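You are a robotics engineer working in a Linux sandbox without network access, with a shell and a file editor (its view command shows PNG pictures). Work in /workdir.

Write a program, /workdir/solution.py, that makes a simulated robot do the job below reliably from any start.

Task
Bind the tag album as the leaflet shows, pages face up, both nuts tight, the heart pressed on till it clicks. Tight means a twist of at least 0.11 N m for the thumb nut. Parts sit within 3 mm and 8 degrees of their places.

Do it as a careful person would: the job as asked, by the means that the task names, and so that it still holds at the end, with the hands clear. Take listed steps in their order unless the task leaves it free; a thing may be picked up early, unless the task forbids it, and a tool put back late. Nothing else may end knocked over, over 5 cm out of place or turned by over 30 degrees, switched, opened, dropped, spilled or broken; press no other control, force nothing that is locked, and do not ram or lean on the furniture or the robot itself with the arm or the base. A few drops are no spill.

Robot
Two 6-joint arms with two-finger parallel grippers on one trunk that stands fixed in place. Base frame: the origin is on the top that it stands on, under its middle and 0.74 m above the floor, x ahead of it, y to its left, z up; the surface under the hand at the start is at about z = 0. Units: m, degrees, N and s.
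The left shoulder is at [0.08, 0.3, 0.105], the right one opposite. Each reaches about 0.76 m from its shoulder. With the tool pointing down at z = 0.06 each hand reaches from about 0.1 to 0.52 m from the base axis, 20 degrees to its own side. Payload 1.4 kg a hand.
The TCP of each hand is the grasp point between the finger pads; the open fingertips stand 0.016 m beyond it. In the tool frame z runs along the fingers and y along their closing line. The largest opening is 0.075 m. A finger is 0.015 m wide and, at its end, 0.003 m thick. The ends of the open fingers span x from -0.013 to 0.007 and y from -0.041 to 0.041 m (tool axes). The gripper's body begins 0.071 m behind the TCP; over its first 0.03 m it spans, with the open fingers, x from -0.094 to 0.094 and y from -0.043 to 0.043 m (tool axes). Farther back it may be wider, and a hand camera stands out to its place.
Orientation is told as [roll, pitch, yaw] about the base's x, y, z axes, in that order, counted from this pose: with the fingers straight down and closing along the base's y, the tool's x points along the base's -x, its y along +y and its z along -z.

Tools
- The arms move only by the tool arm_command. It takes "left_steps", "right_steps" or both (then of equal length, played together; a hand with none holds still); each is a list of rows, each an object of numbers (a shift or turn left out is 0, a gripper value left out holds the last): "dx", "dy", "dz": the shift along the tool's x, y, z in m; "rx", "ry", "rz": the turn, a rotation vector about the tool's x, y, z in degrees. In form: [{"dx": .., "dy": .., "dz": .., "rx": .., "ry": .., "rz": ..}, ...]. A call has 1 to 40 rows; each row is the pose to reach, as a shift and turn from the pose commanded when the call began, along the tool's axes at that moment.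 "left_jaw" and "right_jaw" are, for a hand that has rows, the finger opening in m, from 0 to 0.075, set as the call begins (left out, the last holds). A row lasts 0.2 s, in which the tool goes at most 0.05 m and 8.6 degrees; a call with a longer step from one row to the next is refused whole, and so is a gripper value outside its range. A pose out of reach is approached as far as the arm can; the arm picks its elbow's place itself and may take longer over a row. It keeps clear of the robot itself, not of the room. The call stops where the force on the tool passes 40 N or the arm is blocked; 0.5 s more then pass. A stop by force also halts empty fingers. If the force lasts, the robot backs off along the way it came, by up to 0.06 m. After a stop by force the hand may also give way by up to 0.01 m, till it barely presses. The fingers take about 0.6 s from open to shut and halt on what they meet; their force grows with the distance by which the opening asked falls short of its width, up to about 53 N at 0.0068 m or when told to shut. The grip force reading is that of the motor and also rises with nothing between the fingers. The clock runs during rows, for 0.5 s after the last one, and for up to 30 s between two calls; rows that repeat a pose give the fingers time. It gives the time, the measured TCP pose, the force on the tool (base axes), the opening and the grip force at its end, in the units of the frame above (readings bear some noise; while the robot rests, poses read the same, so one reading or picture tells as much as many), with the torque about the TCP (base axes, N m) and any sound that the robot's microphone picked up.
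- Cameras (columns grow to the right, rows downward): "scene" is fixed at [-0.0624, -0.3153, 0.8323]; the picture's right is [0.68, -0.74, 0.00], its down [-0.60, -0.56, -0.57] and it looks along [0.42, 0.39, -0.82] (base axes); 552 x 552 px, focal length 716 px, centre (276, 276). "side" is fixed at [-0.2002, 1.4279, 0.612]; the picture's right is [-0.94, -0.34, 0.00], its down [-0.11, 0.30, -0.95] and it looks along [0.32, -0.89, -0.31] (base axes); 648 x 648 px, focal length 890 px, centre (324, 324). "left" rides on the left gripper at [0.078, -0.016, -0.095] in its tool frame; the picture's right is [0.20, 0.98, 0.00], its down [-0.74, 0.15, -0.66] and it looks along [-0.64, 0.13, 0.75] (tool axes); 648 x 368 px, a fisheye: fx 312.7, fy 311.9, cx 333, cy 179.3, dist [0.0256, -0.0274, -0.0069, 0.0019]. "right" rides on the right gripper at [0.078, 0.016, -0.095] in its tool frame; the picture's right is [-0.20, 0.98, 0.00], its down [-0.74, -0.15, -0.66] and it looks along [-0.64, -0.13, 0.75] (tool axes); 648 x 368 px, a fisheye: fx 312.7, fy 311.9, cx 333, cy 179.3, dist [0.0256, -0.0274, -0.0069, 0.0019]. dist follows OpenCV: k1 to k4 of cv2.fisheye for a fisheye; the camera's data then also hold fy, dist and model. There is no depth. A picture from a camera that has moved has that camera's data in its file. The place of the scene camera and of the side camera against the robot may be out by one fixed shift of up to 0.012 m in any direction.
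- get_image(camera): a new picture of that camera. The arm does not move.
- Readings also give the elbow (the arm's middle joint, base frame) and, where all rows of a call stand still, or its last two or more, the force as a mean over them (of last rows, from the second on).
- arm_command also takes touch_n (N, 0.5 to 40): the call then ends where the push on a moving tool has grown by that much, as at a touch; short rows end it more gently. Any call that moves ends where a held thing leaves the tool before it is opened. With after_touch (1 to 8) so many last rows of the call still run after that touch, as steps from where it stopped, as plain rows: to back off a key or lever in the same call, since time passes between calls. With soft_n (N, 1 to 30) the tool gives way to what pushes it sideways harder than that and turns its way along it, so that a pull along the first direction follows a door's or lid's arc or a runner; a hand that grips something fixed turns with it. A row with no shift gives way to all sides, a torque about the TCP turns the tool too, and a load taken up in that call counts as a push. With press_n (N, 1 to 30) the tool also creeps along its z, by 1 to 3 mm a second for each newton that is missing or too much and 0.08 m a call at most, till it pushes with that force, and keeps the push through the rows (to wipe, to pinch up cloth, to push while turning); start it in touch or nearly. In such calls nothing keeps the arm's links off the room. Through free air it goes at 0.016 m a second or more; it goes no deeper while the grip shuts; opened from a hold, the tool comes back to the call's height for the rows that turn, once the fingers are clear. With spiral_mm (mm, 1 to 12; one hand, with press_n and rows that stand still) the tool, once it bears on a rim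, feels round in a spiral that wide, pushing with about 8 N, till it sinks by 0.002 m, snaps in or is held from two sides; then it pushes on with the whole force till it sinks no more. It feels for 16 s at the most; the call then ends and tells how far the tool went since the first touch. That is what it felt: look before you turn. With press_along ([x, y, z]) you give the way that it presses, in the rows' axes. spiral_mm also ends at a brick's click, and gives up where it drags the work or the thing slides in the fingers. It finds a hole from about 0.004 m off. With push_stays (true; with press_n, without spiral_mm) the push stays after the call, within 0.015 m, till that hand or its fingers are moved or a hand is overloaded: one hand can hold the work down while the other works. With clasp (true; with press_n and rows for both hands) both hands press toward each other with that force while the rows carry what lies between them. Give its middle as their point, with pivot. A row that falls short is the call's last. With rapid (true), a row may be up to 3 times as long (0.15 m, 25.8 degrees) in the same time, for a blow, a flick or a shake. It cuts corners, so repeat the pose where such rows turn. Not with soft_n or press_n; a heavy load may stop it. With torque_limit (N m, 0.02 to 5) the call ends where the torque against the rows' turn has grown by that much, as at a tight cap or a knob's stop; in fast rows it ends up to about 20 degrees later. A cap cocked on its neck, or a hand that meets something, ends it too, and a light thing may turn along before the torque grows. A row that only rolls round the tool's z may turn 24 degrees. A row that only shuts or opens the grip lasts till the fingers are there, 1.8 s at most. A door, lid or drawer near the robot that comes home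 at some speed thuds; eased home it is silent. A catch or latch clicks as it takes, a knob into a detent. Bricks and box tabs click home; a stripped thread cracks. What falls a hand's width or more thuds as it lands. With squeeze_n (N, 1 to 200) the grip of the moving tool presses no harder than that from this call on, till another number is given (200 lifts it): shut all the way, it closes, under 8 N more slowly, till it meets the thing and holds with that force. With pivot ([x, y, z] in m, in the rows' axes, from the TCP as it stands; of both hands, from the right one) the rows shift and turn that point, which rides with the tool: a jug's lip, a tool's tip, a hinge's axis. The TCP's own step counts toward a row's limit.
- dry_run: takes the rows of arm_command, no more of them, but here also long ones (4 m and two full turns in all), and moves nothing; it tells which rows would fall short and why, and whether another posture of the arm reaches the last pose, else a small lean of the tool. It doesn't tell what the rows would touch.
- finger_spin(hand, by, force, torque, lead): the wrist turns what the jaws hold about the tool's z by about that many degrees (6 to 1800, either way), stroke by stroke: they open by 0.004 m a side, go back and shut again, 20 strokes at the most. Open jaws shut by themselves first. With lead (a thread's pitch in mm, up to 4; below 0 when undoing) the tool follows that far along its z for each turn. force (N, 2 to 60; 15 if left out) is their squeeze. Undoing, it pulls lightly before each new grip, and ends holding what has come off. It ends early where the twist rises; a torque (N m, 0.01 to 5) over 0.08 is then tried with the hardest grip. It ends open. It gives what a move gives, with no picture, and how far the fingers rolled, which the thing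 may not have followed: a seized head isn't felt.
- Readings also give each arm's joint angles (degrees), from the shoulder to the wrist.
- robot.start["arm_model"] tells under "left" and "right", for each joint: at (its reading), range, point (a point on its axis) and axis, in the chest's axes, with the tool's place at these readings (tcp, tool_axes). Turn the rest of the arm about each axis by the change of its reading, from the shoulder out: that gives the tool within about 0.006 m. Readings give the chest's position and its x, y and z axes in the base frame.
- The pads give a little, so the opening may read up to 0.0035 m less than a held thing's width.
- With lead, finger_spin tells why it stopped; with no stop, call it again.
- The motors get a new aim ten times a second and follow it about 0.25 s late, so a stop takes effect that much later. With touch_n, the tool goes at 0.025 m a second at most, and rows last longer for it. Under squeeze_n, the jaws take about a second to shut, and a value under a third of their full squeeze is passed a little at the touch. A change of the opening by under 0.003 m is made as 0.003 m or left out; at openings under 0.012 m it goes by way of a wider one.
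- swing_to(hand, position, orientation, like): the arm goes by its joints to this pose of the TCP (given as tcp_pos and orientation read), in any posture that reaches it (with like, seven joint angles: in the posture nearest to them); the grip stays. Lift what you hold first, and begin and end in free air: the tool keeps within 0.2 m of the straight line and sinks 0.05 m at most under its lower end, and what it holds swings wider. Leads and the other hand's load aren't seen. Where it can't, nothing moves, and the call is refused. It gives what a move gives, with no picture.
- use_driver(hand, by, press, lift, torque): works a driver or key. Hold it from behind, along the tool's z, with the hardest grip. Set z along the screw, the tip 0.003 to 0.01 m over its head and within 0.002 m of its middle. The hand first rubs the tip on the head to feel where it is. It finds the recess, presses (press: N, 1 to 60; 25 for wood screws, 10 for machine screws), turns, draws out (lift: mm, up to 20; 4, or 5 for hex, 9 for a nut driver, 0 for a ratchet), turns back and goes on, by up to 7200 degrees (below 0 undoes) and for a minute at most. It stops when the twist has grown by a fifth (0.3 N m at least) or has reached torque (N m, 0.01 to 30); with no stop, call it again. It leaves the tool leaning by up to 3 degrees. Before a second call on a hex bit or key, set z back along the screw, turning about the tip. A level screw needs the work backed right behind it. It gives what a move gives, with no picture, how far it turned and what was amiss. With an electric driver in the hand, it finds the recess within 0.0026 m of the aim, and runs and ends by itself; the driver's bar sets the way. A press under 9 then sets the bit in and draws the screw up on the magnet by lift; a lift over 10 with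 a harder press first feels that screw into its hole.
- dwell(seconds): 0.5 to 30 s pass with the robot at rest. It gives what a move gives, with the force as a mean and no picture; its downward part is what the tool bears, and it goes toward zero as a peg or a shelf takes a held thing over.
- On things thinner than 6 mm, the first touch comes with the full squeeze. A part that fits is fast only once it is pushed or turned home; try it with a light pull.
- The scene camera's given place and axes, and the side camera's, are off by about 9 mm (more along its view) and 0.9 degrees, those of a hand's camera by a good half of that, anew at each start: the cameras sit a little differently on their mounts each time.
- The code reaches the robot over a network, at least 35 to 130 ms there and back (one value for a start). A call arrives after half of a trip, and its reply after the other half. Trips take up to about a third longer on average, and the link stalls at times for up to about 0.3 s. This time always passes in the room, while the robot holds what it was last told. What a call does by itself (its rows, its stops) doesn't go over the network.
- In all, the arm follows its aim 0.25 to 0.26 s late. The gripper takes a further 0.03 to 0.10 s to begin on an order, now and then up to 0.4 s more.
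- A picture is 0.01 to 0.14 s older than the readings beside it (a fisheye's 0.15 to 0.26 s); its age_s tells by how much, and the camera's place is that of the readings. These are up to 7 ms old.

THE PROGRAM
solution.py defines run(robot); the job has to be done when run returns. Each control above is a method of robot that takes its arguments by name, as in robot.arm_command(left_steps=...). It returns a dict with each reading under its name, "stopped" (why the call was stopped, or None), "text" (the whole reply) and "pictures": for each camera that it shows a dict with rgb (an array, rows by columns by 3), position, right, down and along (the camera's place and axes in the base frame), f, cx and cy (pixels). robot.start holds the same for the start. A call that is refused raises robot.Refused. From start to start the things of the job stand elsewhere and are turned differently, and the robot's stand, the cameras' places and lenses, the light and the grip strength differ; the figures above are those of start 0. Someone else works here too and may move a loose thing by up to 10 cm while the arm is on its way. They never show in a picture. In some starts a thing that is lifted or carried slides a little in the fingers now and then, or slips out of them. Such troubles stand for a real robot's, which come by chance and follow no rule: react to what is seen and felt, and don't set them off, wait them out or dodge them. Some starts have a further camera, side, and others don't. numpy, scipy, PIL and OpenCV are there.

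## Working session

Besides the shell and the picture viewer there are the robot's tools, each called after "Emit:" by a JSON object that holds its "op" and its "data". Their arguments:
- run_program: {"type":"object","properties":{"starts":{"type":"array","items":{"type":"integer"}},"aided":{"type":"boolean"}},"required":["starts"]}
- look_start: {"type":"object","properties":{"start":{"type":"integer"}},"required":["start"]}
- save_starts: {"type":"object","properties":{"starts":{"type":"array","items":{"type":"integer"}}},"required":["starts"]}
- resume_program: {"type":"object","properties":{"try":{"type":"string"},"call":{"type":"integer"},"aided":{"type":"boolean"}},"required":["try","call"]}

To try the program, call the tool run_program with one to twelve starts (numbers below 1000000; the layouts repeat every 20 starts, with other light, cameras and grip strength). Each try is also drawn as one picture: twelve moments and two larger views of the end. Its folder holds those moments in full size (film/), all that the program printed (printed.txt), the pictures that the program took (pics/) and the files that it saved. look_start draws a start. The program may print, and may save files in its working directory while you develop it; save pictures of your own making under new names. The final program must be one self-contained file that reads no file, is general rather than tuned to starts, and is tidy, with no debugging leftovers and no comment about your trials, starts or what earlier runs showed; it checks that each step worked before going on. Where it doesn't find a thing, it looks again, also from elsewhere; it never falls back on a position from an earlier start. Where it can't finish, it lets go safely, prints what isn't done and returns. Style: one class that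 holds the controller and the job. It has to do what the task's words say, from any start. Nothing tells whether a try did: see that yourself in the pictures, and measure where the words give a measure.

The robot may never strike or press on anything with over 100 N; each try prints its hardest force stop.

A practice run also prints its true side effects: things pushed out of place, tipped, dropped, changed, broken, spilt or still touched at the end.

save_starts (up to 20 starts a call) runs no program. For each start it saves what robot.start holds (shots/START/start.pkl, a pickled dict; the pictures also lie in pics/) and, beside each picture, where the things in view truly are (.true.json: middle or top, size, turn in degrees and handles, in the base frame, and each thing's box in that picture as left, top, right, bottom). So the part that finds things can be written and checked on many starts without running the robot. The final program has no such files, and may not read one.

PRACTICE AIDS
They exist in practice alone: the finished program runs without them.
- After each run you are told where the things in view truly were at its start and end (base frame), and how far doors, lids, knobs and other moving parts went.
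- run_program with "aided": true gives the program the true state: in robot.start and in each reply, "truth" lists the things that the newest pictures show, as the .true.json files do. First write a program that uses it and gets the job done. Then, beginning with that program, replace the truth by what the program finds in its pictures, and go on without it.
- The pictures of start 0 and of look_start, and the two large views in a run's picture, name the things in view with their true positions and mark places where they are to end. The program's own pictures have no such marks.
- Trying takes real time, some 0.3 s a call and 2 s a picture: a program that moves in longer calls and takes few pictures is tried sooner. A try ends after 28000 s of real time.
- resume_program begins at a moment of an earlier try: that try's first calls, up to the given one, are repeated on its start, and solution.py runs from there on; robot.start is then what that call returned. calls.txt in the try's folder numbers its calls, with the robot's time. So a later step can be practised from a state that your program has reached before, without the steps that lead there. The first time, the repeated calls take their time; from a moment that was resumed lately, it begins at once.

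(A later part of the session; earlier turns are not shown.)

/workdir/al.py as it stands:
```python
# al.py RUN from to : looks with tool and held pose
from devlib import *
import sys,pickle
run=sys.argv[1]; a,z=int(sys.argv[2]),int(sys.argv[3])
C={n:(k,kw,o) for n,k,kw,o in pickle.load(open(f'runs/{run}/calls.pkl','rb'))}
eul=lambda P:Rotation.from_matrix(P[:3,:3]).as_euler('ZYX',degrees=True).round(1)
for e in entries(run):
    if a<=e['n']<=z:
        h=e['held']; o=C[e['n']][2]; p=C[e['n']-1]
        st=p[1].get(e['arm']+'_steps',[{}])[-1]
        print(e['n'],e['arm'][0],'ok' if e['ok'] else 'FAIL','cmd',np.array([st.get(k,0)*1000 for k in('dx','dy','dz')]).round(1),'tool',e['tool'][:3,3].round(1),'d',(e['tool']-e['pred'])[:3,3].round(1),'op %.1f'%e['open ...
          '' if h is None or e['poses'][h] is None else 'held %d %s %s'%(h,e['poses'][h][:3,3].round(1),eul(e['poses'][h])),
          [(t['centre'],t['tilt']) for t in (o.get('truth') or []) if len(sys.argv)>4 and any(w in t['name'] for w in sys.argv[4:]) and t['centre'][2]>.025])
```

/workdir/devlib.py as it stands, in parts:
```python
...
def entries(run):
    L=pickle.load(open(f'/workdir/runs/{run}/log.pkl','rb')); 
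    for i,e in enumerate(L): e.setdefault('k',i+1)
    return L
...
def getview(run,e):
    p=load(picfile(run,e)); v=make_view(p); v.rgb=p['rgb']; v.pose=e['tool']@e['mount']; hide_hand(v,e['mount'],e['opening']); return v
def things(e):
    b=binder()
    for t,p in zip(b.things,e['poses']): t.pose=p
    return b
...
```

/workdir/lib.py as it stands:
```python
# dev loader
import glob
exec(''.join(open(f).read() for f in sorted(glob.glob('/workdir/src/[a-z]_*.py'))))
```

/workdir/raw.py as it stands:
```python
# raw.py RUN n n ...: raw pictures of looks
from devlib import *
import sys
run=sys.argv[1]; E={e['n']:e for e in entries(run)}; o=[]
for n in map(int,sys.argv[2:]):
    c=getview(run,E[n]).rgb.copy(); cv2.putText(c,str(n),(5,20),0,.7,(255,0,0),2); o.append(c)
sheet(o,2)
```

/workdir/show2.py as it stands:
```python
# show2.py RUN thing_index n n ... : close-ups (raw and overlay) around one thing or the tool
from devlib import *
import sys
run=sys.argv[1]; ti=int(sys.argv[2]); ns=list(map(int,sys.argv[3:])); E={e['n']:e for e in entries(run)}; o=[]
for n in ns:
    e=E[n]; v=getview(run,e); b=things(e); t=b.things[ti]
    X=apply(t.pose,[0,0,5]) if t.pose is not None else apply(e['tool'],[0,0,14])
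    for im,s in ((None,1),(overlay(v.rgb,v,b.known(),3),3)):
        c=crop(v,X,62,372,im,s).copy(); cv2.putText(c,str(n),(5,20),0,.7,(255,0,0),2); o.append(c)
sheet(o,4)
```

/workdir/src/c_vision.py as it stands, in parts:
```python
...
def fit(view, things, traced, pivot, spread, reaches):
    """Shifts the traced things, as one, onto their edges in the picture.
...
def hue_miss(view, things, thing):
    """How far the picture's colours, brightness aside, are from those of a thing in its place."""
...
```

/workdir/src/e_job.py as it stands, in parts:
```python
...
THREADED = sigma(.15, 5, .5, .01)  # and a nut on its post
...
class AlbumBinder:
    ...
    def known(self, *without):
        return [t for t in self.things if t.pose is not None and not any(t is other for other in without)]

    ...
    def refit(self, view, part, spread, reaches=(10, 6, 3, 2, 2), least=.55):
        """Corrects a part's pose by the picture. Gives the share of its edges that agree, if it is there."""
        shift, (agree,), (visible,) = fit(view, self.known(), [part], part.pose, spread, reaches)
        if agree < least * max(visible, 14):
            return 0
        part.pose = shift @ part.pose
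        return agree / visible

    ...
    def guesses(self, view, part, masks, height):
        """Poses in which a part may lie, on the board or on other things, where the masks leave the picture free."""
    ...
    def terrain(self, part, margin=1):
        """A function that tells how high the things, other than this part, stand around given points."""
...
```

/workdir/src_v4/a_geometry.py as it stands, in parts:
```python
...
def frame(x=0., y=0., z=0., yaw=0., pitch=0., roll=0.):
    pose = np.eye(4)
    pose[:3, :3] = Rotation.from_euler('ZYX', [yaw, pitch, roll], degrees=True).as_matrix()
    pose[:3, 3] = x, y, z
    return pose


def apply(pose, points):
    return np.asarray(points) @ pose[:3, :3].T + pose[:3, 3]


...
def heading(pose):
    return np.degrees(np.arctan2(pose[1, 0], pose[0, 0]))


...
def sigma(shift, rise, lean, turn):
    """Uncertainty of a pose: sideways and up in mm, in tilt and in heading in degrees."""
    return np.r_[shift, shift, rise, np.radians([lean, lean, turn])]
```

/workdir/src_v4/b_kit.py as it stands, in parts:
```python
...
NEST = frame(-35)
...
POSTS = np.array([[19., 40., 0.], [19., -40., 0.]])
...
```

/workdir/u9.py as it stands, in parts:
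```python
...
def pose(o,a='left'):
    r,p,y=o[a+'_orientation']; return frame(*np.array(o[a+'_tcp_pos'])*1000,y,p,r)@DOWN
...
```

View /workdir/v/a.png

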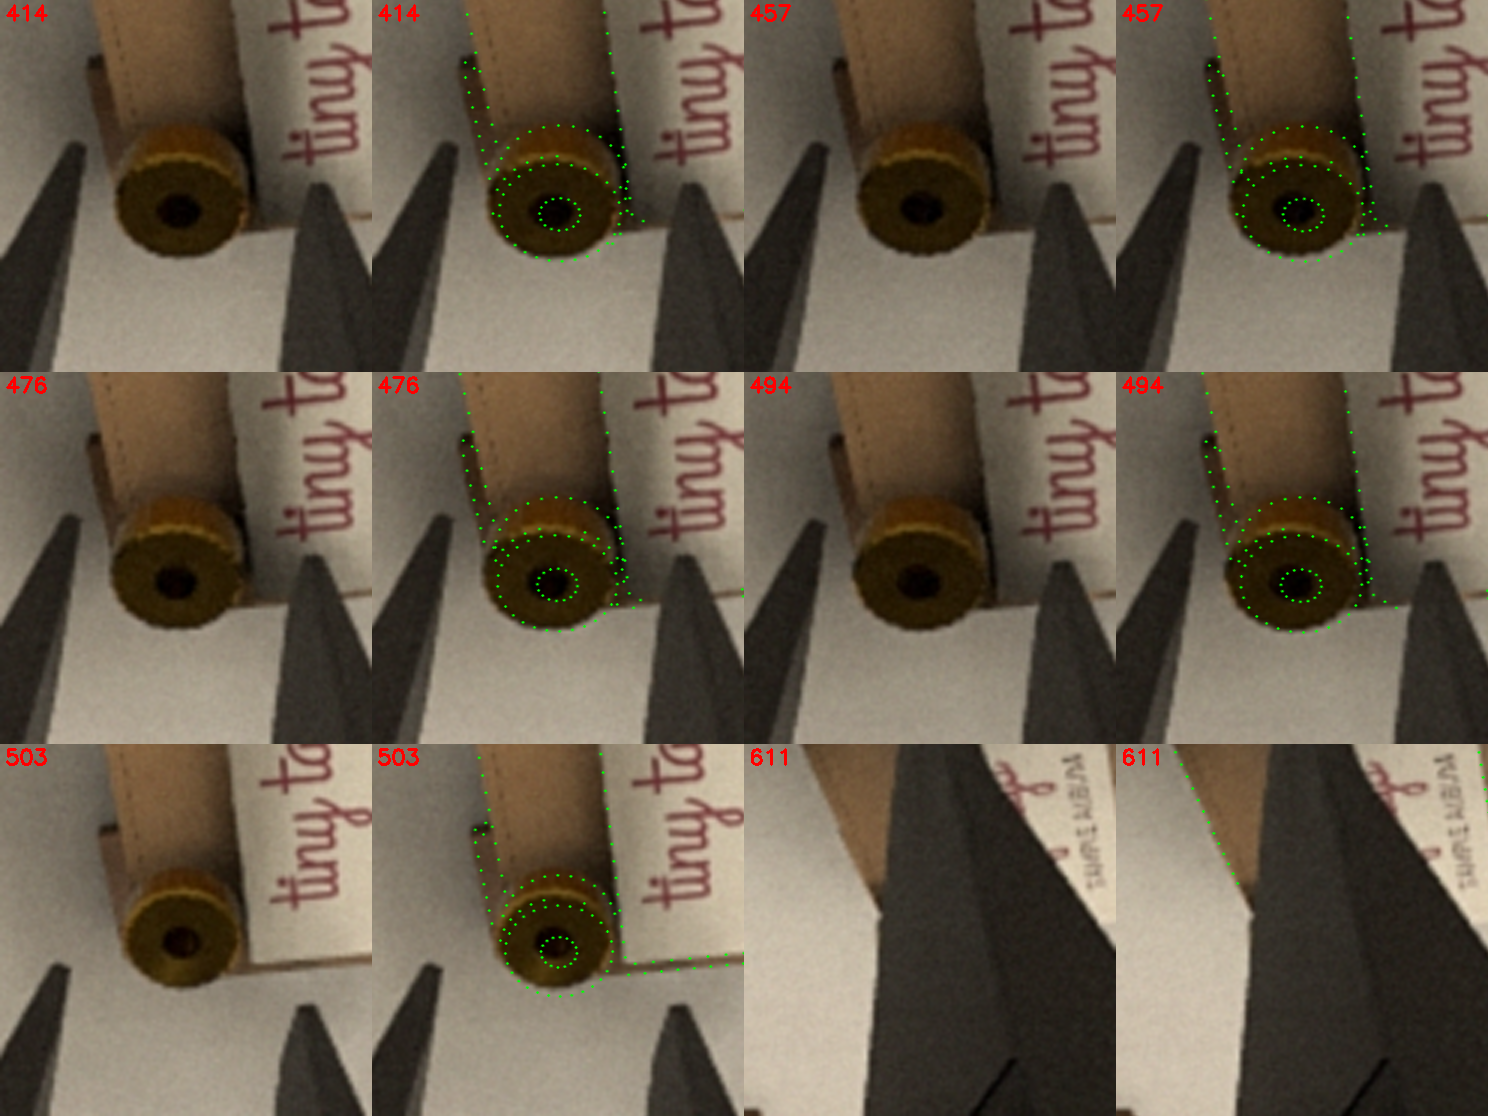

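```bash
cd /workdir; cat > v1.py <<'EOF'
from devlib import *
import sys
run=sys.argv[1]; h=int(sys.argv[2]); E={e['n']:e for e in entries(run)}
for n in map(int,sys.argv[3:]):
    e=E[n]; v=getview(run,e); b=things(e); t=b.things[h]
    post=apply(NEST,POSTS[h-13]); t.pose=frame(post[0],post[1],t.pose[2,3])
    out=[]
    for sp in (THREADED,sigma(.6,5,.5,.01),sigma(1.5,.3,.5,.01)):
        s,(a,),(vis,)=fit(v,b.known(),[t],t.pose,sp,(8,5,3,2,2)); out.append('%s %.2f/%.0f'%((s@t.pose)[:3,3].round(1),a/vis,vis))
    s,a,vis=fit(v,b.known(),[b.cover],b.cover.pose,sigma(1,.2,.2,1),(4,3,2))
    print(n,*out,'hue %.2f'%hue_miss(v,b.known(),t),'cover',b.cover.pose[:3,3].round(1),'%.1f'%heading(b.cover.pose),(s@b.cover.pose)[:3,3].round(1),'%.1f'%heading(s@b.cover.pose),(a/vis).round(2))
EOF
python v1.py 040_start25 13 374 382 388 394 402 408 414 423 425 441 457 466 468 476 485 487 494 503;  python v1.py 040_start25 14 605 611
```

```text
374 [-15.8  40.   36.5] 0.73/22 [-15.3  39.3  37.4] 0.83/24 [-15.   39.9  36.6] 0.79/21 hue 0.11 cover [-34.   -0.5  28. ] 0.1 [-34.1  -0.6  27.9] -0.0 [0.94]
382 [-15.8  39.9  36.3] 0.78/24 [-15.4  39.1  37.3] 0.86/27 [-15.2  39.8  36.5] 0.85/25 hue 0.10 cover [-34.   -0.5  28. ] 0.1 [-34.1  -0.3  27.9] 0.4 [0.94]
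388 [-15.8  39.9  36. ] 0.80/21 [-15.2  39.4  36.4] 0.86/25 [-15.2  39.7  36.1] 0.84/25 hue 0.09 cover [-34.   -0.5  28. ] 0.1 [-34.1  -0.3  27.9] 0.4 [0.93]
394 [-15.8  39.9  35.1] 0.80/20 [-15.2  39.3  35.9] 0.85/26 [-15.   39.9  35.2] 0.84/25 hue 0.10 cover [-34.   -0.5  28. ] 0.1 [-34.1  -0.2  27.9] 0.4 [0.94]
402 [-15.8  40.   34.3] 0.70/20 [-15.   39.2  35.2] 0.83/27 [-14.7  39.6  34.4] 0.84/23 hue 0.10 cover [-34.   -0.5  28. ] 0.1 [-34.   -0.2  27.9] 0.4 [0.94]
408 [-15.9  40.   33.8] 0.64/20 [-15.   39.3  34.5] 0.83/24 [-14.9  39.9  33.6] 0.83/24 hue 0.10 cover [-34.   -0.5  28. ] 0.1 [-34.   -0.2  27.9] 0.4 [0.93]
414 [-15.8  40.   33.2] 0.55/17 [-14.9  39.2  33.9] 0.84/29 [-14.6  39.4  33.6] 0.84/27 hue 0.09 cover [-34.   -0.5  28. ] 0.1 [-34.   -0.1  27.9] 0.4 [0.93]
423 [-15.8  40.   32.5] 0.59/18 [-14.8  39.5  33.5] 0.86/24 [-14.8  40.   32.6] 0.85/25 hue 0.09 cover [-34.   -0.5  28. ] 0.1 [-34.   -0.5  27.9] 0.4 [0.96]
425 [-15.8  40.   33.1] 0.66/19 [-14.9  39.3  33.9] 0.84/24 [-14.8  39.7  33.3] 0.81/26 hue 0.11 cover [-34.   -0.5  28. ] 0.1 [-34.   -0.2  27.9] 0.5 [0.96]
441 [-15.9  40.   32.3] 0.43/16 [-14.7  39.4  32.7] 0.81/24 [-14.6  39.5  32.5] 0.82/26 hue 0.09 cover [-34.   -0.5  28. ] 0.1 [-34.1  -0.3  27.9] 0.1 [0.93]
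457 [-15.9  40.   31.2] 0.55/16 [-14.7  39.3  32.1] 0.80/25 [-14.6  38.9  32.5] 0.85/29 hue 0.10 cover [-34.   -0.5  28. ] 0.1 [-34.1  -0.5  27.9] -0.2 [0.93]
466 [-15.9  40.   31.2] 0.68/15 [-15.   39.4  32.4] 0.85/22 [-14.9  39.9  31.4] 0.83/22 hue 0.09 cover [-34.   -0.5  28. ] 0.1 [-34.1  -0.6  28. ] -0.2 [0.97]
468 [-15.9  40.   31.2] 0.61/16 [-15.   39.2  32.1] 0.81/21 [-14.7  39.8  31.4] 0.77/20 hue 0.10 cover [-34.   -0.5  28. ] 0.1 [-34.1  -0.5  27.9] -0.2 [0.95]
476 [-15.9  40.   31.1] 0.54/16 [-14.7  39.2  32.2] 0.83/26 [-14.5  39.7  31.4] 0.75/24 hue 0.09 cover [-34.   -0.5  28. ] 0.1 [-34.1  -0.6  27.9] -0.3 [0.93]
485 [-15.9  40.   31.2] 0.56/14 [-14.6  39.3  32.4] 0.88/26 [-14.3  39.8  31.3] 0.84/21 hue 0.08 cover [-34.   -0.5  28. ] 0.1 [-34.2  -0.6  28. ] -0.3 [0.97]
487 [-15.9  40.   31.3] 0.52/15 [-14.5  39.2  32. ] 0.78/20 [-14.4  39.8  31.2] 0.80/21 hue 0.11 cover [-34.   -0.5  28. ] 0.1 [-34.1  -0.6  27.9] -0.3 [0.95]
494 [-15.9  40.   31. ] 0.37/20 [-14.7  39.4  31.6] 0.79/19 [-14.4  39.7  31.2] 0.79/22 hue 0.10 cover [-34.   -0.5  28. ] 0.1 [-34.1  -0.7  27.9] -0.3 [0.93]
503 [-15.9  40.   32.2] 0.49/14 [-14.6  39.5  32.1] 0.80/22 [-14.4  38.4  33.6] 0.86/26 hue 0.09 cover [-34.   -0.5  28. ] 0.1 [-34.1  -0.5  27.9] -0.3 [0.97]Traceback (most recent call last):
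  File "/workdir/v1.py", line 5, in <module>
    e=E[n]; v=getview(run,e); b=things(e); t=b.things[h]
      ~^^^
KeyError: 605
```

```bash
cd /workdir; grep -n "" runs/040_start26/printed.txt | sed -n 4,48p | cut -c1-220
```

```text
4:  search 7 thumb nut (array([129.84, -61.71,   0.  ]), 0, 0)
5:== spine strip call 12 t 43
6:TAKE 14 spine strip right 32 [ 0.   0.  14.5] [-90.   0.   0.] ()
7:== green page call 46 t 114
8:TAKE 49 green page left 72 [ -0.  -35.1  15.8] [-90. -12.   0.] ()
9:  dips 2
10:== spine strip call 77 t 192
11:TAKE 80 spine strip right 32 [ 0.   0.  14.5] [-90.   0.   0.] ()
12:  dips 10
13:== blue page call 142 t 348
14:TAKE 144 blue page right 72 [-0.  -5.7 15.8] [ 90. -24.   0.] ()
15:  dips 5
16:== spine strip call 192 t 458
17:TAKE 194 spine strip right 32 [ 0.  14.  14.5] [-90.   0.   0.] ()
18:  dips 2
19:== pink page call 218 t 519
20:TAKE 221 pink page left 72 [ -0.  -35.1  15.8] [-90. -12.   0.] ()
21:Setback: the pink page does not come to rest over its place [246].
22:LAYBY 246 pink page [  5. 200.   8.] 0.0
23:TAKE 253 pink page left 72 [ -0.  -35.1  15.8] [-90. -12.   0.] ()
24:  dips 2
25:== spine strip call 279 t 661
26:TAKE 282 spine strip right 32 [-0.   2.9 18.3] [-90. -12.   0.] ()
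27:   [294 arm_command] stopped in row 20 (right hand): the held thing left the tool; the commanded pose is now the measured one | right joints allow a turn about the tool's z of: [170.0, -70.0] / stopped in row 20 (righ
28:Setback: the right arm was stopped: stopped in row 20 (right hand): the held thing left the tool; the commanded pose is now the measured one [294].
29:  search 296 spine strip None
30:  search 299 spine strip (array([-19.81,   5.89,  28.71]), -179, 4)
31:  search 302 spine strip None
32:  search 305 spine strip (array([-21.45,   3.46,  27.71]), -178, 4)
33:TAKE 307 spine strip left 32 [-0.  -2.9 18.7] [ 90. -12.   0.] ()
34:Setback: the fingers have not closed on the spine strip [320].
35:  search 324 spine strip None
36:  search 327 spine strip None
37:Setback: the spine strip is not where it was seen [327].
38:  search 329 spine strip None
39:  search 331 spine strip (array([-19.68,   5.65,  28.3 ]), -179, 3)
40:  search 334 spine strip None
41:  search 337 spine strip (array([-21.41,   3.3 ,  27.59]), -178, 4)
42:TAKE 339 spine strip left 32 [ -0.  -16.9  18.3] [ 90. -12.   0.] ()
43:Setback: the fingers have not closed on the spine strip [352].
44:  search 356 spine strip None
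45:  search 359 spine strip None
46:Setback: the spine strip is not where it was seen [359].
47:  search 361 spine strip None
48:  search 363 spine strip (array([-19.56,   5.4 ,  28.08]), -179, 3)
```

```bash
cd /workdir; python al.py 040_start26 280 320; python raw.py 040_start26 292 296 299 302 305 309
```

```text
284 r ok cmd [ 13.8 111.5 103.3] tool [ -66.6 -252.9   51.5] d [0.6 0.5 0.2] op 32.6  []
286 r ok cmd [ 5.8  0.6 24.6] tool [ -68.1 -253.3   27.1] d [-0.2  0.2  0.1] op 32.6  []
288 r ok cmd [-0.2  0.   0.5] tool [ -67.7 -253.5   25.5] d [ 0.  -0.7  0.1] op 32.6  []
290 r ok cmd [-0.1  0.6 -0.3] tool [ -67.  -252.6   26.3] d [ 0.1  0.1 -0.4] op 32.6  []
293 r ok cmd [ -4.8  -0.9 -21.8] tool [ -67.7 -253.3   48.2] d [ 0.1 -0.2  0.3] op 15.4 held 8 [ -66.  -253.    30.8] [89.9 -0.6  0.3] []
296 r ok cmd [ 17.3  32.7 -60.1] tool [-46.3 -46.1 124. ] d [ 0.2 -0.3  0. ] op 74.9  []
299 l ok cmd [  -4.1 -316.6   31.6] tool [-12.1 118.8 124.1] d [-0.1 -0.4  0.5] op 74.6  []
302 r ok cmd [ 42.6 343.6  22.2] tool [-53.5 -19.  123.3] d [ 0.  -0.2  0.4] op 74.9  []
305 l ok cmd [  68.  -365.5   16.1] tool [-69.6  54.5 120.4] d [-0.1 -0.1  0. ] op 74.6  []
309 l ok cmd [-66.8   1.4  52.6] tool [-20.9   6.1  72.2] d [0.7 0.2 0.3] op 32.6  []
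311 l ok cmd [ 4.7 -0.  25.2] tool [-19.1   5.5  46.6] d [-0.1 -0.   0.2] op 32.6  []
313 l ok cmd [ 0.7 -0.   1.6] tool [-20.1   6.2  46. ] d [-0.4 -0.6 -0.1] op 32.6  []
315 l ok cmd [0.4 0.5 1.1] tool [-20.4   6.2  46. ] d [-0.2 -0.3 -0.1] op 32.6  []
317 l ok cmd [0.1 0.6 1.4] tool [-20.2   6.1  46. ] d [ 0.2  0.2 -0. ] op 32.6  []Traceback (most recent call last):
  File "/workdir/raw.py", line 6, in <module>
    c=getview(run,E[n]).rgb.copy(); cv2.putText(c,str(n),(5,20),0,.7,(255,0,0),2); o.append(c)
                  ~^^^
KeyError: 292
```

View /workdir/v/a.png

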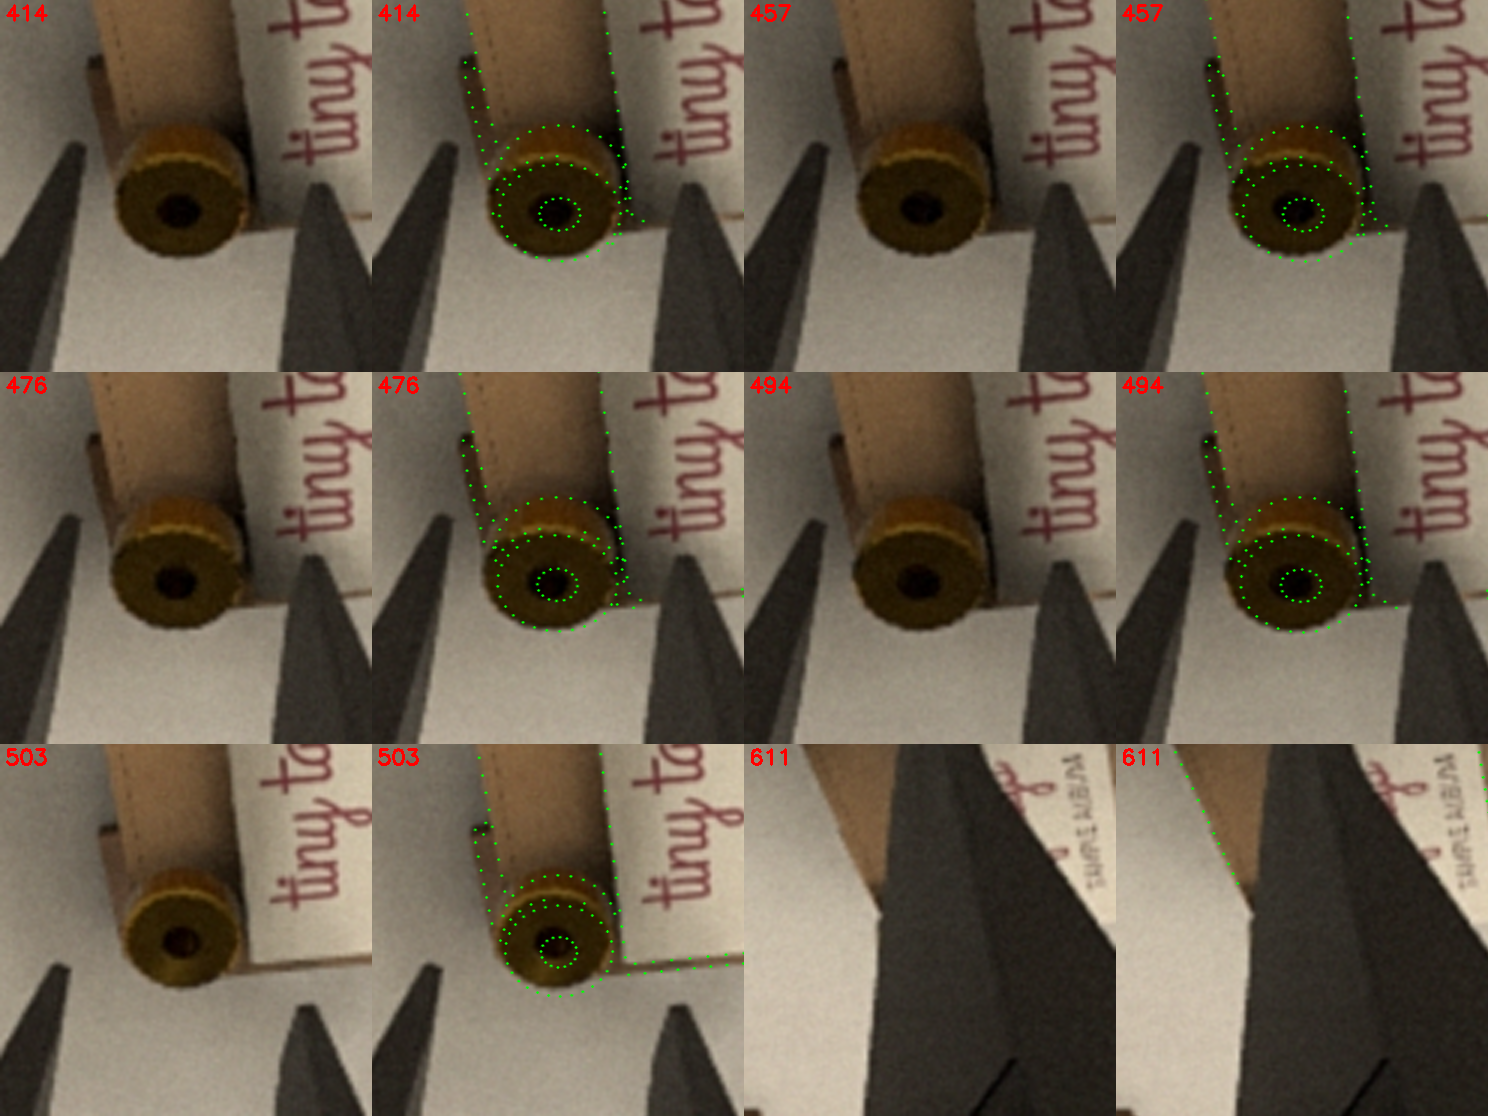

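```bash
cd /workdir; python raw.py 040_start26 296 299 302 305 309 317 && echo ok
```

```text
ok
```

View /workdir/v/a.png

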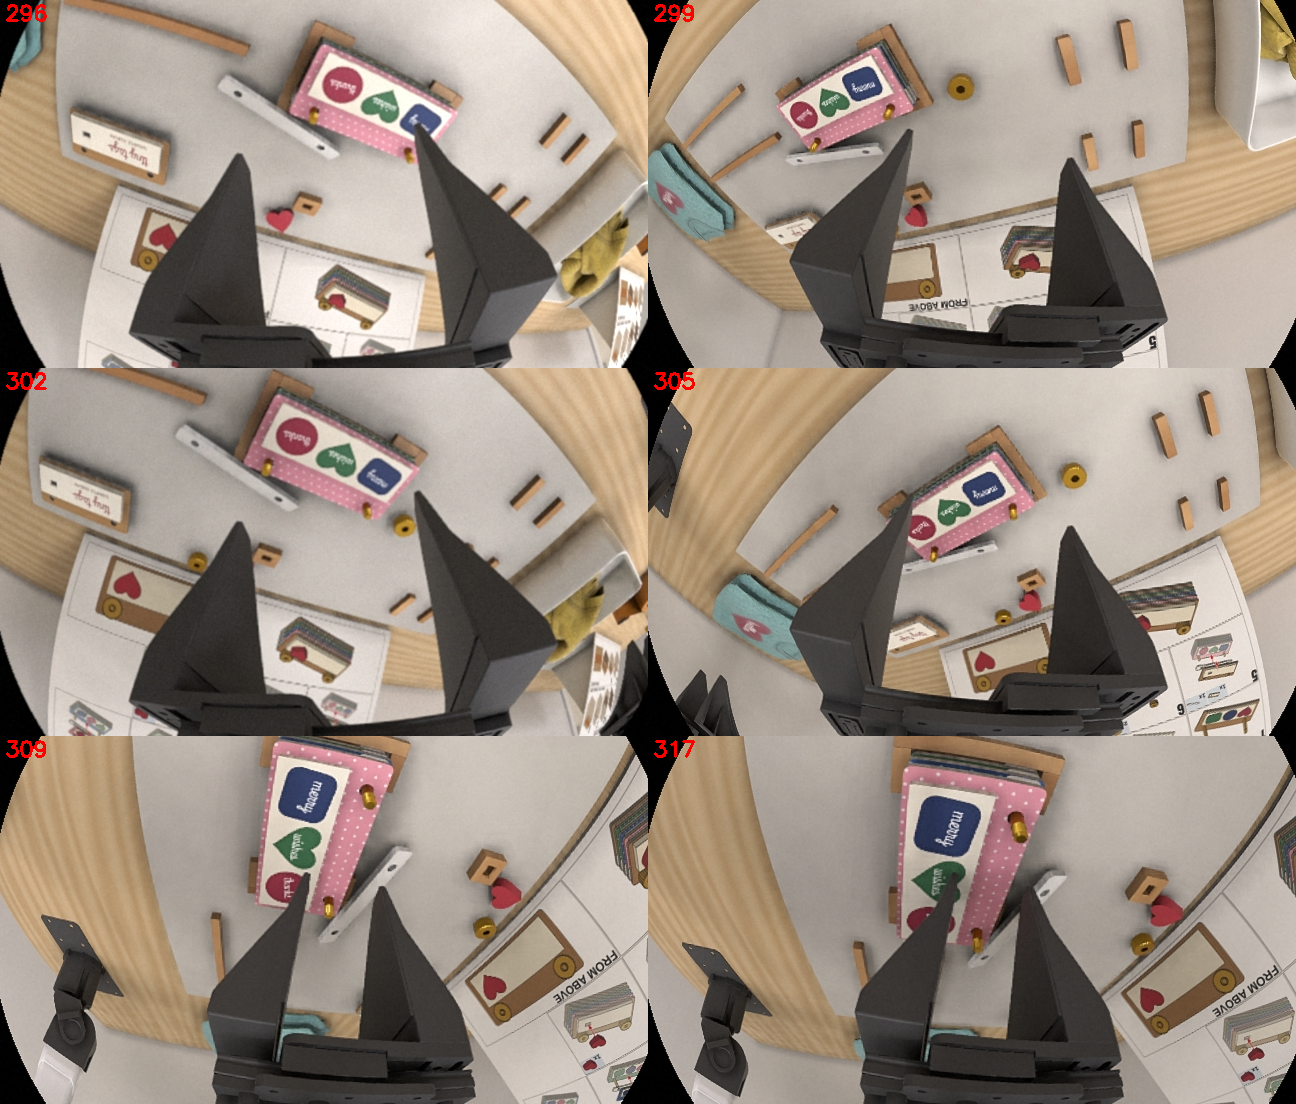

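```bash
cd /workdir; cat > v2.py <<'EOF'
# v2.py RUN idx n.. : candidates of a search
from devlib import *
import sys
run=sys.argv[1]; h=int(sys.argv[2]); E={e['n']:e for e in entries(run)}
eul=lambda P:Rotation.from_matrix(P[:3,:3]).as_euler('ZYX',degrees=True).round(0)
for n in map(int,sys.argv[3:]):
    e=E[n]; v=getview(run,e); b=things(e); t=b.things[h]; t.pose=None; H=b.terrain(t); print('look',n)
    for masks in (b.known(t,b.board),[]):
        for g in b.guesses(v,t,masks,H):
            t.pose=g; s=b.refit(v,t,t.spread,least=.3)
            if s: print('  ',len(masks),g[:3,3].round(),eul(g),'->',t.pose[:3,3].round(1),eul(t.pose),'share %.2f hue %.3f'%(s,hue_miss(v,b.known(),t)))
            t.pose=None
EOF
python v2.py 040_start26 8 296 299 302 309
```

```text
look 296
   14 [136. 166.   0.] [-5.  0.  0.] -> [136.9 166.2   0. ] [-1. -0. -1.] share 0.49 hue 0.012
   14 [138. 175.   0.] [-5.  0.  0.] -> [137.3 175.6  -0.2] [-1. -0. -1.] share 0.49 hue 0.012
   14 [136. 145.   0.] [-5.  0.  0.] -> [136.6 146.1   0.2] [-1. -0. -1.] share 0.42 hue 0.012
   0 [  77. -211.   17.] [0. 0. 0.] -> [  75.7 -206.1   15.6] [0. 0. 1.] share 0.43 hue 0.022
   0 [  77. -176.   17.] [0. 0. 0.] -> [  74.8 -180.9   16.8] [ 0. -0.  0.] share 0.33 hue 0.022
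   0 [136. 166.   0.] [-5.  0.  0.] -> [136.9 166.2   0. ] [-1. -0. -1.] share 0.49 hue 0.012
   0 [  77. -198.   17.] [0. 0. 0.] -> [  74.1 -203.3   17.3] [-1.  0. -1.] share 0.44 hue 0.022
look 299
   0 [  83. -187.   17.] [5. 0. 0.] -> [  82.9 -185.    16. ] [ 4. -0.  1.] share 0.54 hue 0.020
look 302
   14 [ 168. -143.    0.] [0. 0. 0.] -> [ 165.4 -142.4   -0.3] [-1. -2. -0.] share 0.48 hue 0.016
   14 [ 168. -129.    0.] [0. 0. 0.] -> [ 165.6 -128.    -0.4] [-0. -2.  0.] share 0.51 hue 0.016
   14 [ 168. -119.    0.] [0. 0. 0.] -> [ 165.7 -118.5   -0.3] [-0. -2.  0.] share 0.56 hue 0.016
   14 [ 168. -164.    0.] [0. 0. 0.] -> [ 165.5 -162.7   -0.5] [-1. -2.  0.] share 0.37 hue 0.017
   14 [ 168. -108.    0.] [0. 0. 0.] -> [ 165.8 -108.3   -0.3] [-0. -2. -0.] share 0.56 hue 0.016
   0 [ 168. -143.    0.] [0. 0. 0.] -> [ 165.4 -142.4   -0.3] [-1. -2. -0.] share 0.48 hue 0.016
   0 [ 168. -129.    0.] [0. 0. 0.] -> [ 165.6 -128.    -0.4] [-0. -2.  0.] share 0.51 hue 0.016
   0 [  77. -210.   17.] [0. 0. 0.] -> [  75.8 -205.6   15.2] [1. 0. 1.] share 0.44 hue 0.021
   0 [ 168. -119.    0.] [0. 0. 0.] -> [ 165.7 -118.5   -0.3] [-0. -2.  0.] share 0.56 hue 0.016
   0 [ 168. -108.    0.] [0. 0. 0.] -> [ 165.8 -108.3   -0.3] [-0. -2. -0.] share 0.56 hue 0.016
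look 309
   14 [168. -98.   0.] [0. 0. 0.] -> [165.8 -97.3  -0.3] [-1. -1. -1.] share 0.62 hue 0.017
   14 [168. -87.   0.] [0. 0. 0.] -> [165.7 -87.1  -0.2] [-1. -1. -1.] share 0.62 hue 0.017
   14 [ 168. -108.    0.] [0. 0. 0.] -> [ 166.2 -106.3   -0.7] [-1. -1. -0.] share 0.60 hue 0.017
   14 [168. -77.   0.] [0. 0. 0.] -> [165.6 -77.6  -0.1] [-1. -1. -0.] share 0.60 hue 0.016
   14 [ 168. -119.    0.] [0. 0. 0.] -> [ 166.2 -117.    -0.7] [-1. -1. -0.] share 0.58 hue 0.017
   0 [168. -98.   0.] [0. 0. 0.] -> [165.8 -97.3  -0.3] [-1. -1. -1.] share 0.62 hue 0.017
   0 [168. -87.   0.] [0. 0. 0.] -> [165.7 -87.1  -0.2] [-1. -1. -1.] share 0.62 hue 0.017
   0 [ 168. -108.    0.] [0. 0. 0.] -> [ 166.2 -106.3   -0.7] [-1. -1. -0.] share 0.60 hue 0.017
   0 [168. -77.   0.] [0. 0. 0.] -> [165.6 -77.6  -0.1] [-1. -1. -0.] share 0.60 hue 0.016
   0 [ 168. -119.    0.] [0. 0. 0.] -> [ 166.2 -117.    -0.7] [-1. -1. -0.] share 0.58 hue 0.017
```

```bash
cd /workdir; sed -n 4,22p runs/040_start25/printed.txt | cut -c1-200; echo; sed -n 1,6p runs/040_start28/printed.txt | cut -c1-200; grep -l "left the tool" runs/*/printed.txt; python raw.py 040_start28 5 543 570 597 600 604 && echo ok
```

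```text
  search 7 thumb nut (array([117.22, -96.48,   0.  ]), 0, 0)
== spine strip call 12 t 44
TAKE 15 spine strip left 32 [ 0.   0.  14.5] [90.  0.  0.] ()
  dips 3
== green page call 48 t 136
TAKE 50 green page left 72 [  0. -20.  15.] [-90.   0.   0.] ()
  dips 6
== spine strip call 94 t 244
TAKE 96 spine strip left 32 [ 0.   0.  14.5] [90.  0.  0.] ()
  dips 3
== blue page call 124 t 316
TAKE 176 blue page left 72 [ 0.  38.  17.6] [90.  0.  0.] ()
LAYBY 186 blue page [  5. 200.   8.] 0.0
TAKE 193 blue page left 72 [ -0. -20.  15.] [-90.   0.   0.] ()
  dips 8
== spine strip call 246 t 500
TAKE 248 spine strip left 32 [ 0.   0.  14.5] [90.  0.  0.] ()
== pink page call 270 t 556
TAKE 272 pink page left 72 [  0. -20.  15.] [-90.   0.   0.] ()

  search 10 thumb nut None
  search 10 thumb nut None
  search 10 heart (array([150.2 , 118.51,   1.33]), 3, 4)
  search 12 thumb nut (array([ 75.53, -26.48,   0.  ]), 0, 0)
  search 12 thumb nut (array([ 111.42, -100.63,    0.  ]), 0, 0)
== spine strip call 17 t 68
runs/033_start6/printed.txt
runs/036_start15/printed.txt
runs/036_start3/printed.txt
runs/036_start7/printed.txt
runs/037_start9/printed.txt
runs/038_start11/printed.txt
runs/039_start12/printed.txt
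runs/040_start26/printed.txtTraceback (most recent call last):
  File "/workdir/raw.py", line 6, in <module>
    c=getview(run,E[n]).rgb.copy(); cv2.putText(c,str(n),(5,20),0,.7,(255,0,0),2); o.append(c)
                  ~^^^
KeyError: 5
```

View /workdir/v/a.png

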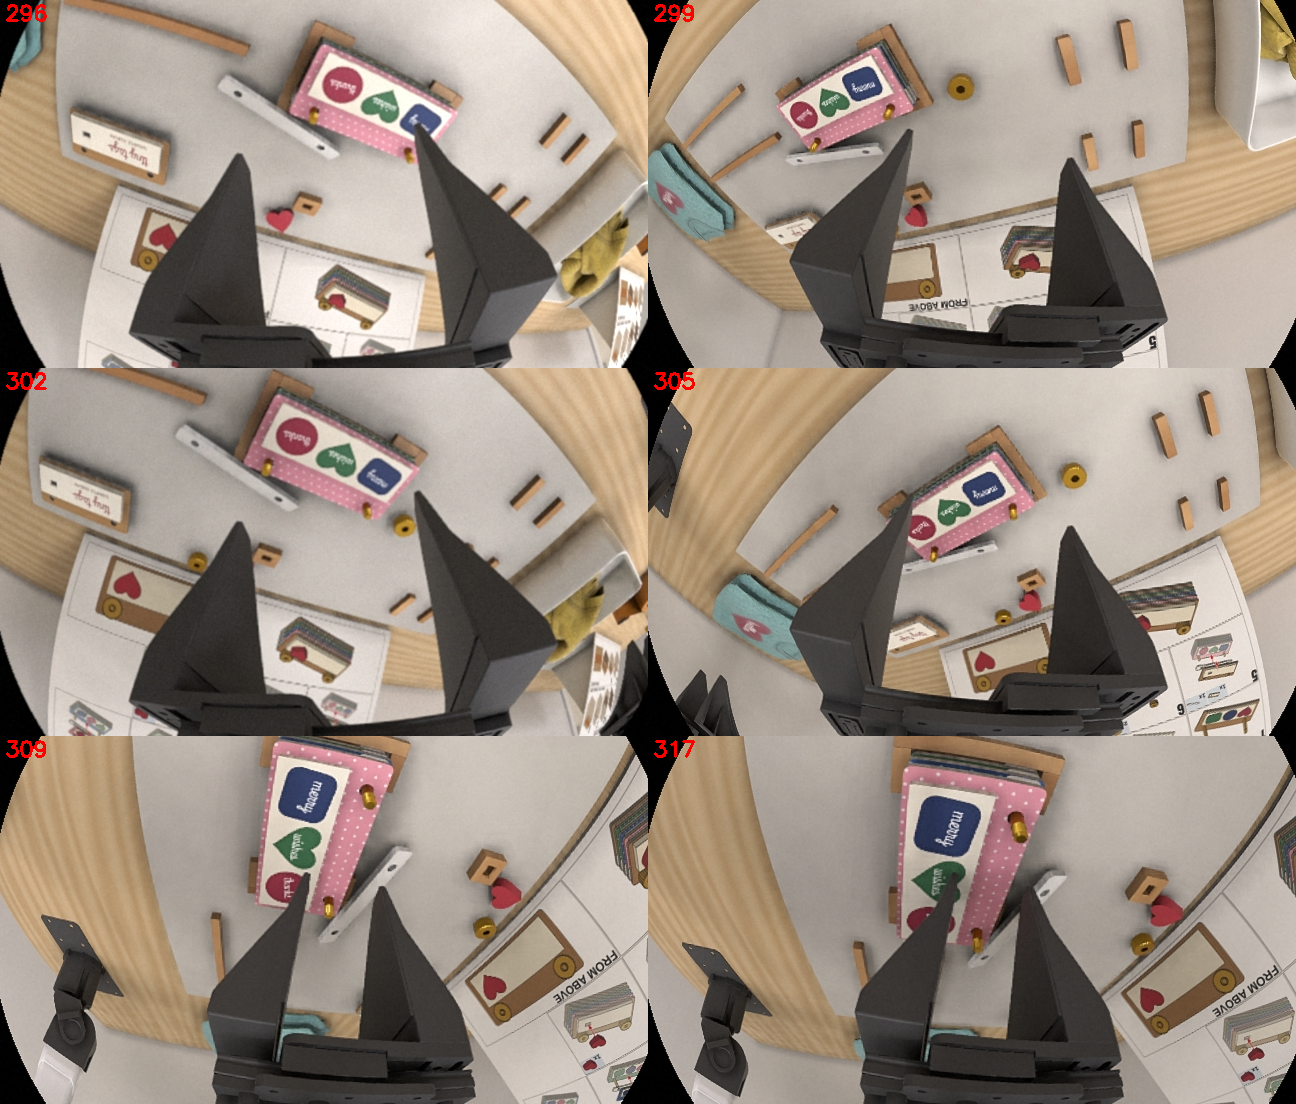

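```bash
cd /workdir; sed -i 's/^for n in map(int,sys.argv\[2:\]):/for n in [n for n in map(int,sys.argv[2:]) if n in E]:/' raw.py; sed -i 's/^for n in ns:/for n in [n for n in ns if n in E]:/' show2.py; rm v/a.png; python raw.py 040_start28 10 543 570 597 && echo ok; head -5 runs/040_start28/calls.txt | cut -c1-200; sed -n 5,12p runs/040_start28/calls.txt | cut -c1-160
```

```text
ok
1 6.2 s arm_command
2 6.3 s get_image
3 15.1 s arm_command
4 21.4 s arm_command
5 21.4 s get_image
5 21.4 s get_image
6 29.9 s arm_command
7 35.7 s arm_command
8 35.8 s get_image
9 40.4 s arm_command
10 40.5 s get_image
11 48.3 s arm_command
12 48.4 s get_image
```

View /workdir/v/a.png

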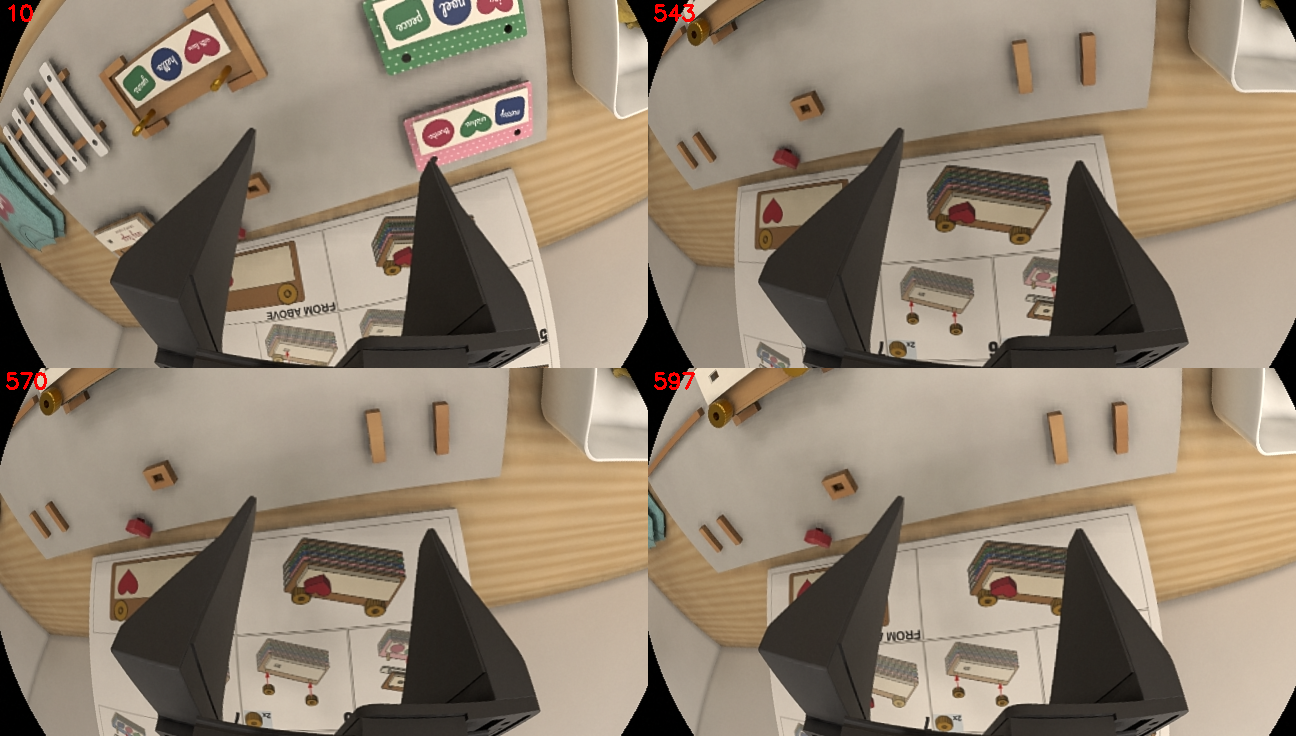

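```bash
cd /workdir; python al.py 040_start29 574 604; python - <<'EOF'
from devlib import *
for e in entries('040_start29'):
    if e['n']>580: 
        eul=lambda P:Rotation.from_matrix(P[:3,:3]).as_euler('ZYX',degrees=True).round(1)
        print(e['n'],e['poses'][12][:3,3],eul(e['poses'][12]),e['poses'][15][:3,3],eul(e['poses'][15]))
EOF
rm v/a.png; python show2.py 040_start29 15 595 596 597 603
```

```text
574 l ok cmd [-25.9 -11.3  73.7] tool [ 15.2 -65.9  49.2] d [-0.   0.   0.1] op 44.0  []
576 l ok cmd [-0.9  0.4 25.3] tool [ 16.  -65.   24.2] d [ 0.   0.2 -0.1] op 44.0  []
578 l ok cmd [ 0.4 -0.3  0.4] tool [ 14.8 -66.1  23.1] d [-0.3 -0.2  0. ] op 44.0  []
581 l ok cmd [  0.6  -0.2 -21.8] tool [ 15.7 -66.3  44.7] d [0.5 0.2 0.1] op 26.8 held 15 [ 22.8 -63.4  26.9] [-158.    26.    -0.1] []
584 l ok cmd [-2.   2.5 -2.8] tool [-43.1 -31.3  77.1] d [1.1 0.3 0.4] op 26.8 held 15 [-42.3 -31.4  57.7] [-0.2  0.3 -0.4] []
586 l ok cmd [-7.3 -0.4 11.5] tool [-45.1 -29.2  63.6] d [-0.1 -0.  -0.2] op 26.8 held 15 [-44.2 -29.   44.3] [-0.7 -0.1  0.4] []
588 l ok cmd [ 0.2  0.9 -0.1] tool [-45.1 -30.6  63.4] d [0.2 0.  0. ] op 26.8 held 15 [-44.2 -30.6  44. ] [-0.5 -0.1 -0.2] []
590 l ok cmd [-3.3  0.1  7. ] tool [-44.7 -31.6  57.1] d [-0.5 -0.3  0.1] op 26.8 held 15 [-43.6 -31.6  37.8] [-0.7 -0.4 -0. ] []
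603 l ok cmd [ 17.7   0.8 -31.4] tool [-41.4 -31.5  93.1] d [ 0.7  0.4 -0.2] op 40.4  []
581 [-34.75  -0.04  28.  ] [-0.1  0.   0. ] [ 22.81 -63.42  26.87] [-158.    26.    -0.1]
584 [-35.15  -0.12  27.74] [-0.6 -0.1 -0. ] [-42.32 -31.39  57.73] [-0.2  0.3 -0.4]
586 [-35.15  -0.12  27.74] [-0.6 -0.1 -0. ] [-44.18 -29.01  44.28] [-0.7 -0.1  0.4]
588 [-35.15  -0.12  27.74] [-0.6 -0.1 -0. ] [-44.18 -30.63  44.  ] [-0.5 -0.1 -0.2]
590 [-35.15  -0.12  27.74] [-0.6 -0.1 -0. ] [-43.59 -31.63  37.79] [-0.7 -0.4 -0. ]
603 [-35.15  -0.12  27.74] [-0.6 -0.1 -0. ] [-43.55 -31.2   39.19] [-1.1  5.6 -1.2]
```

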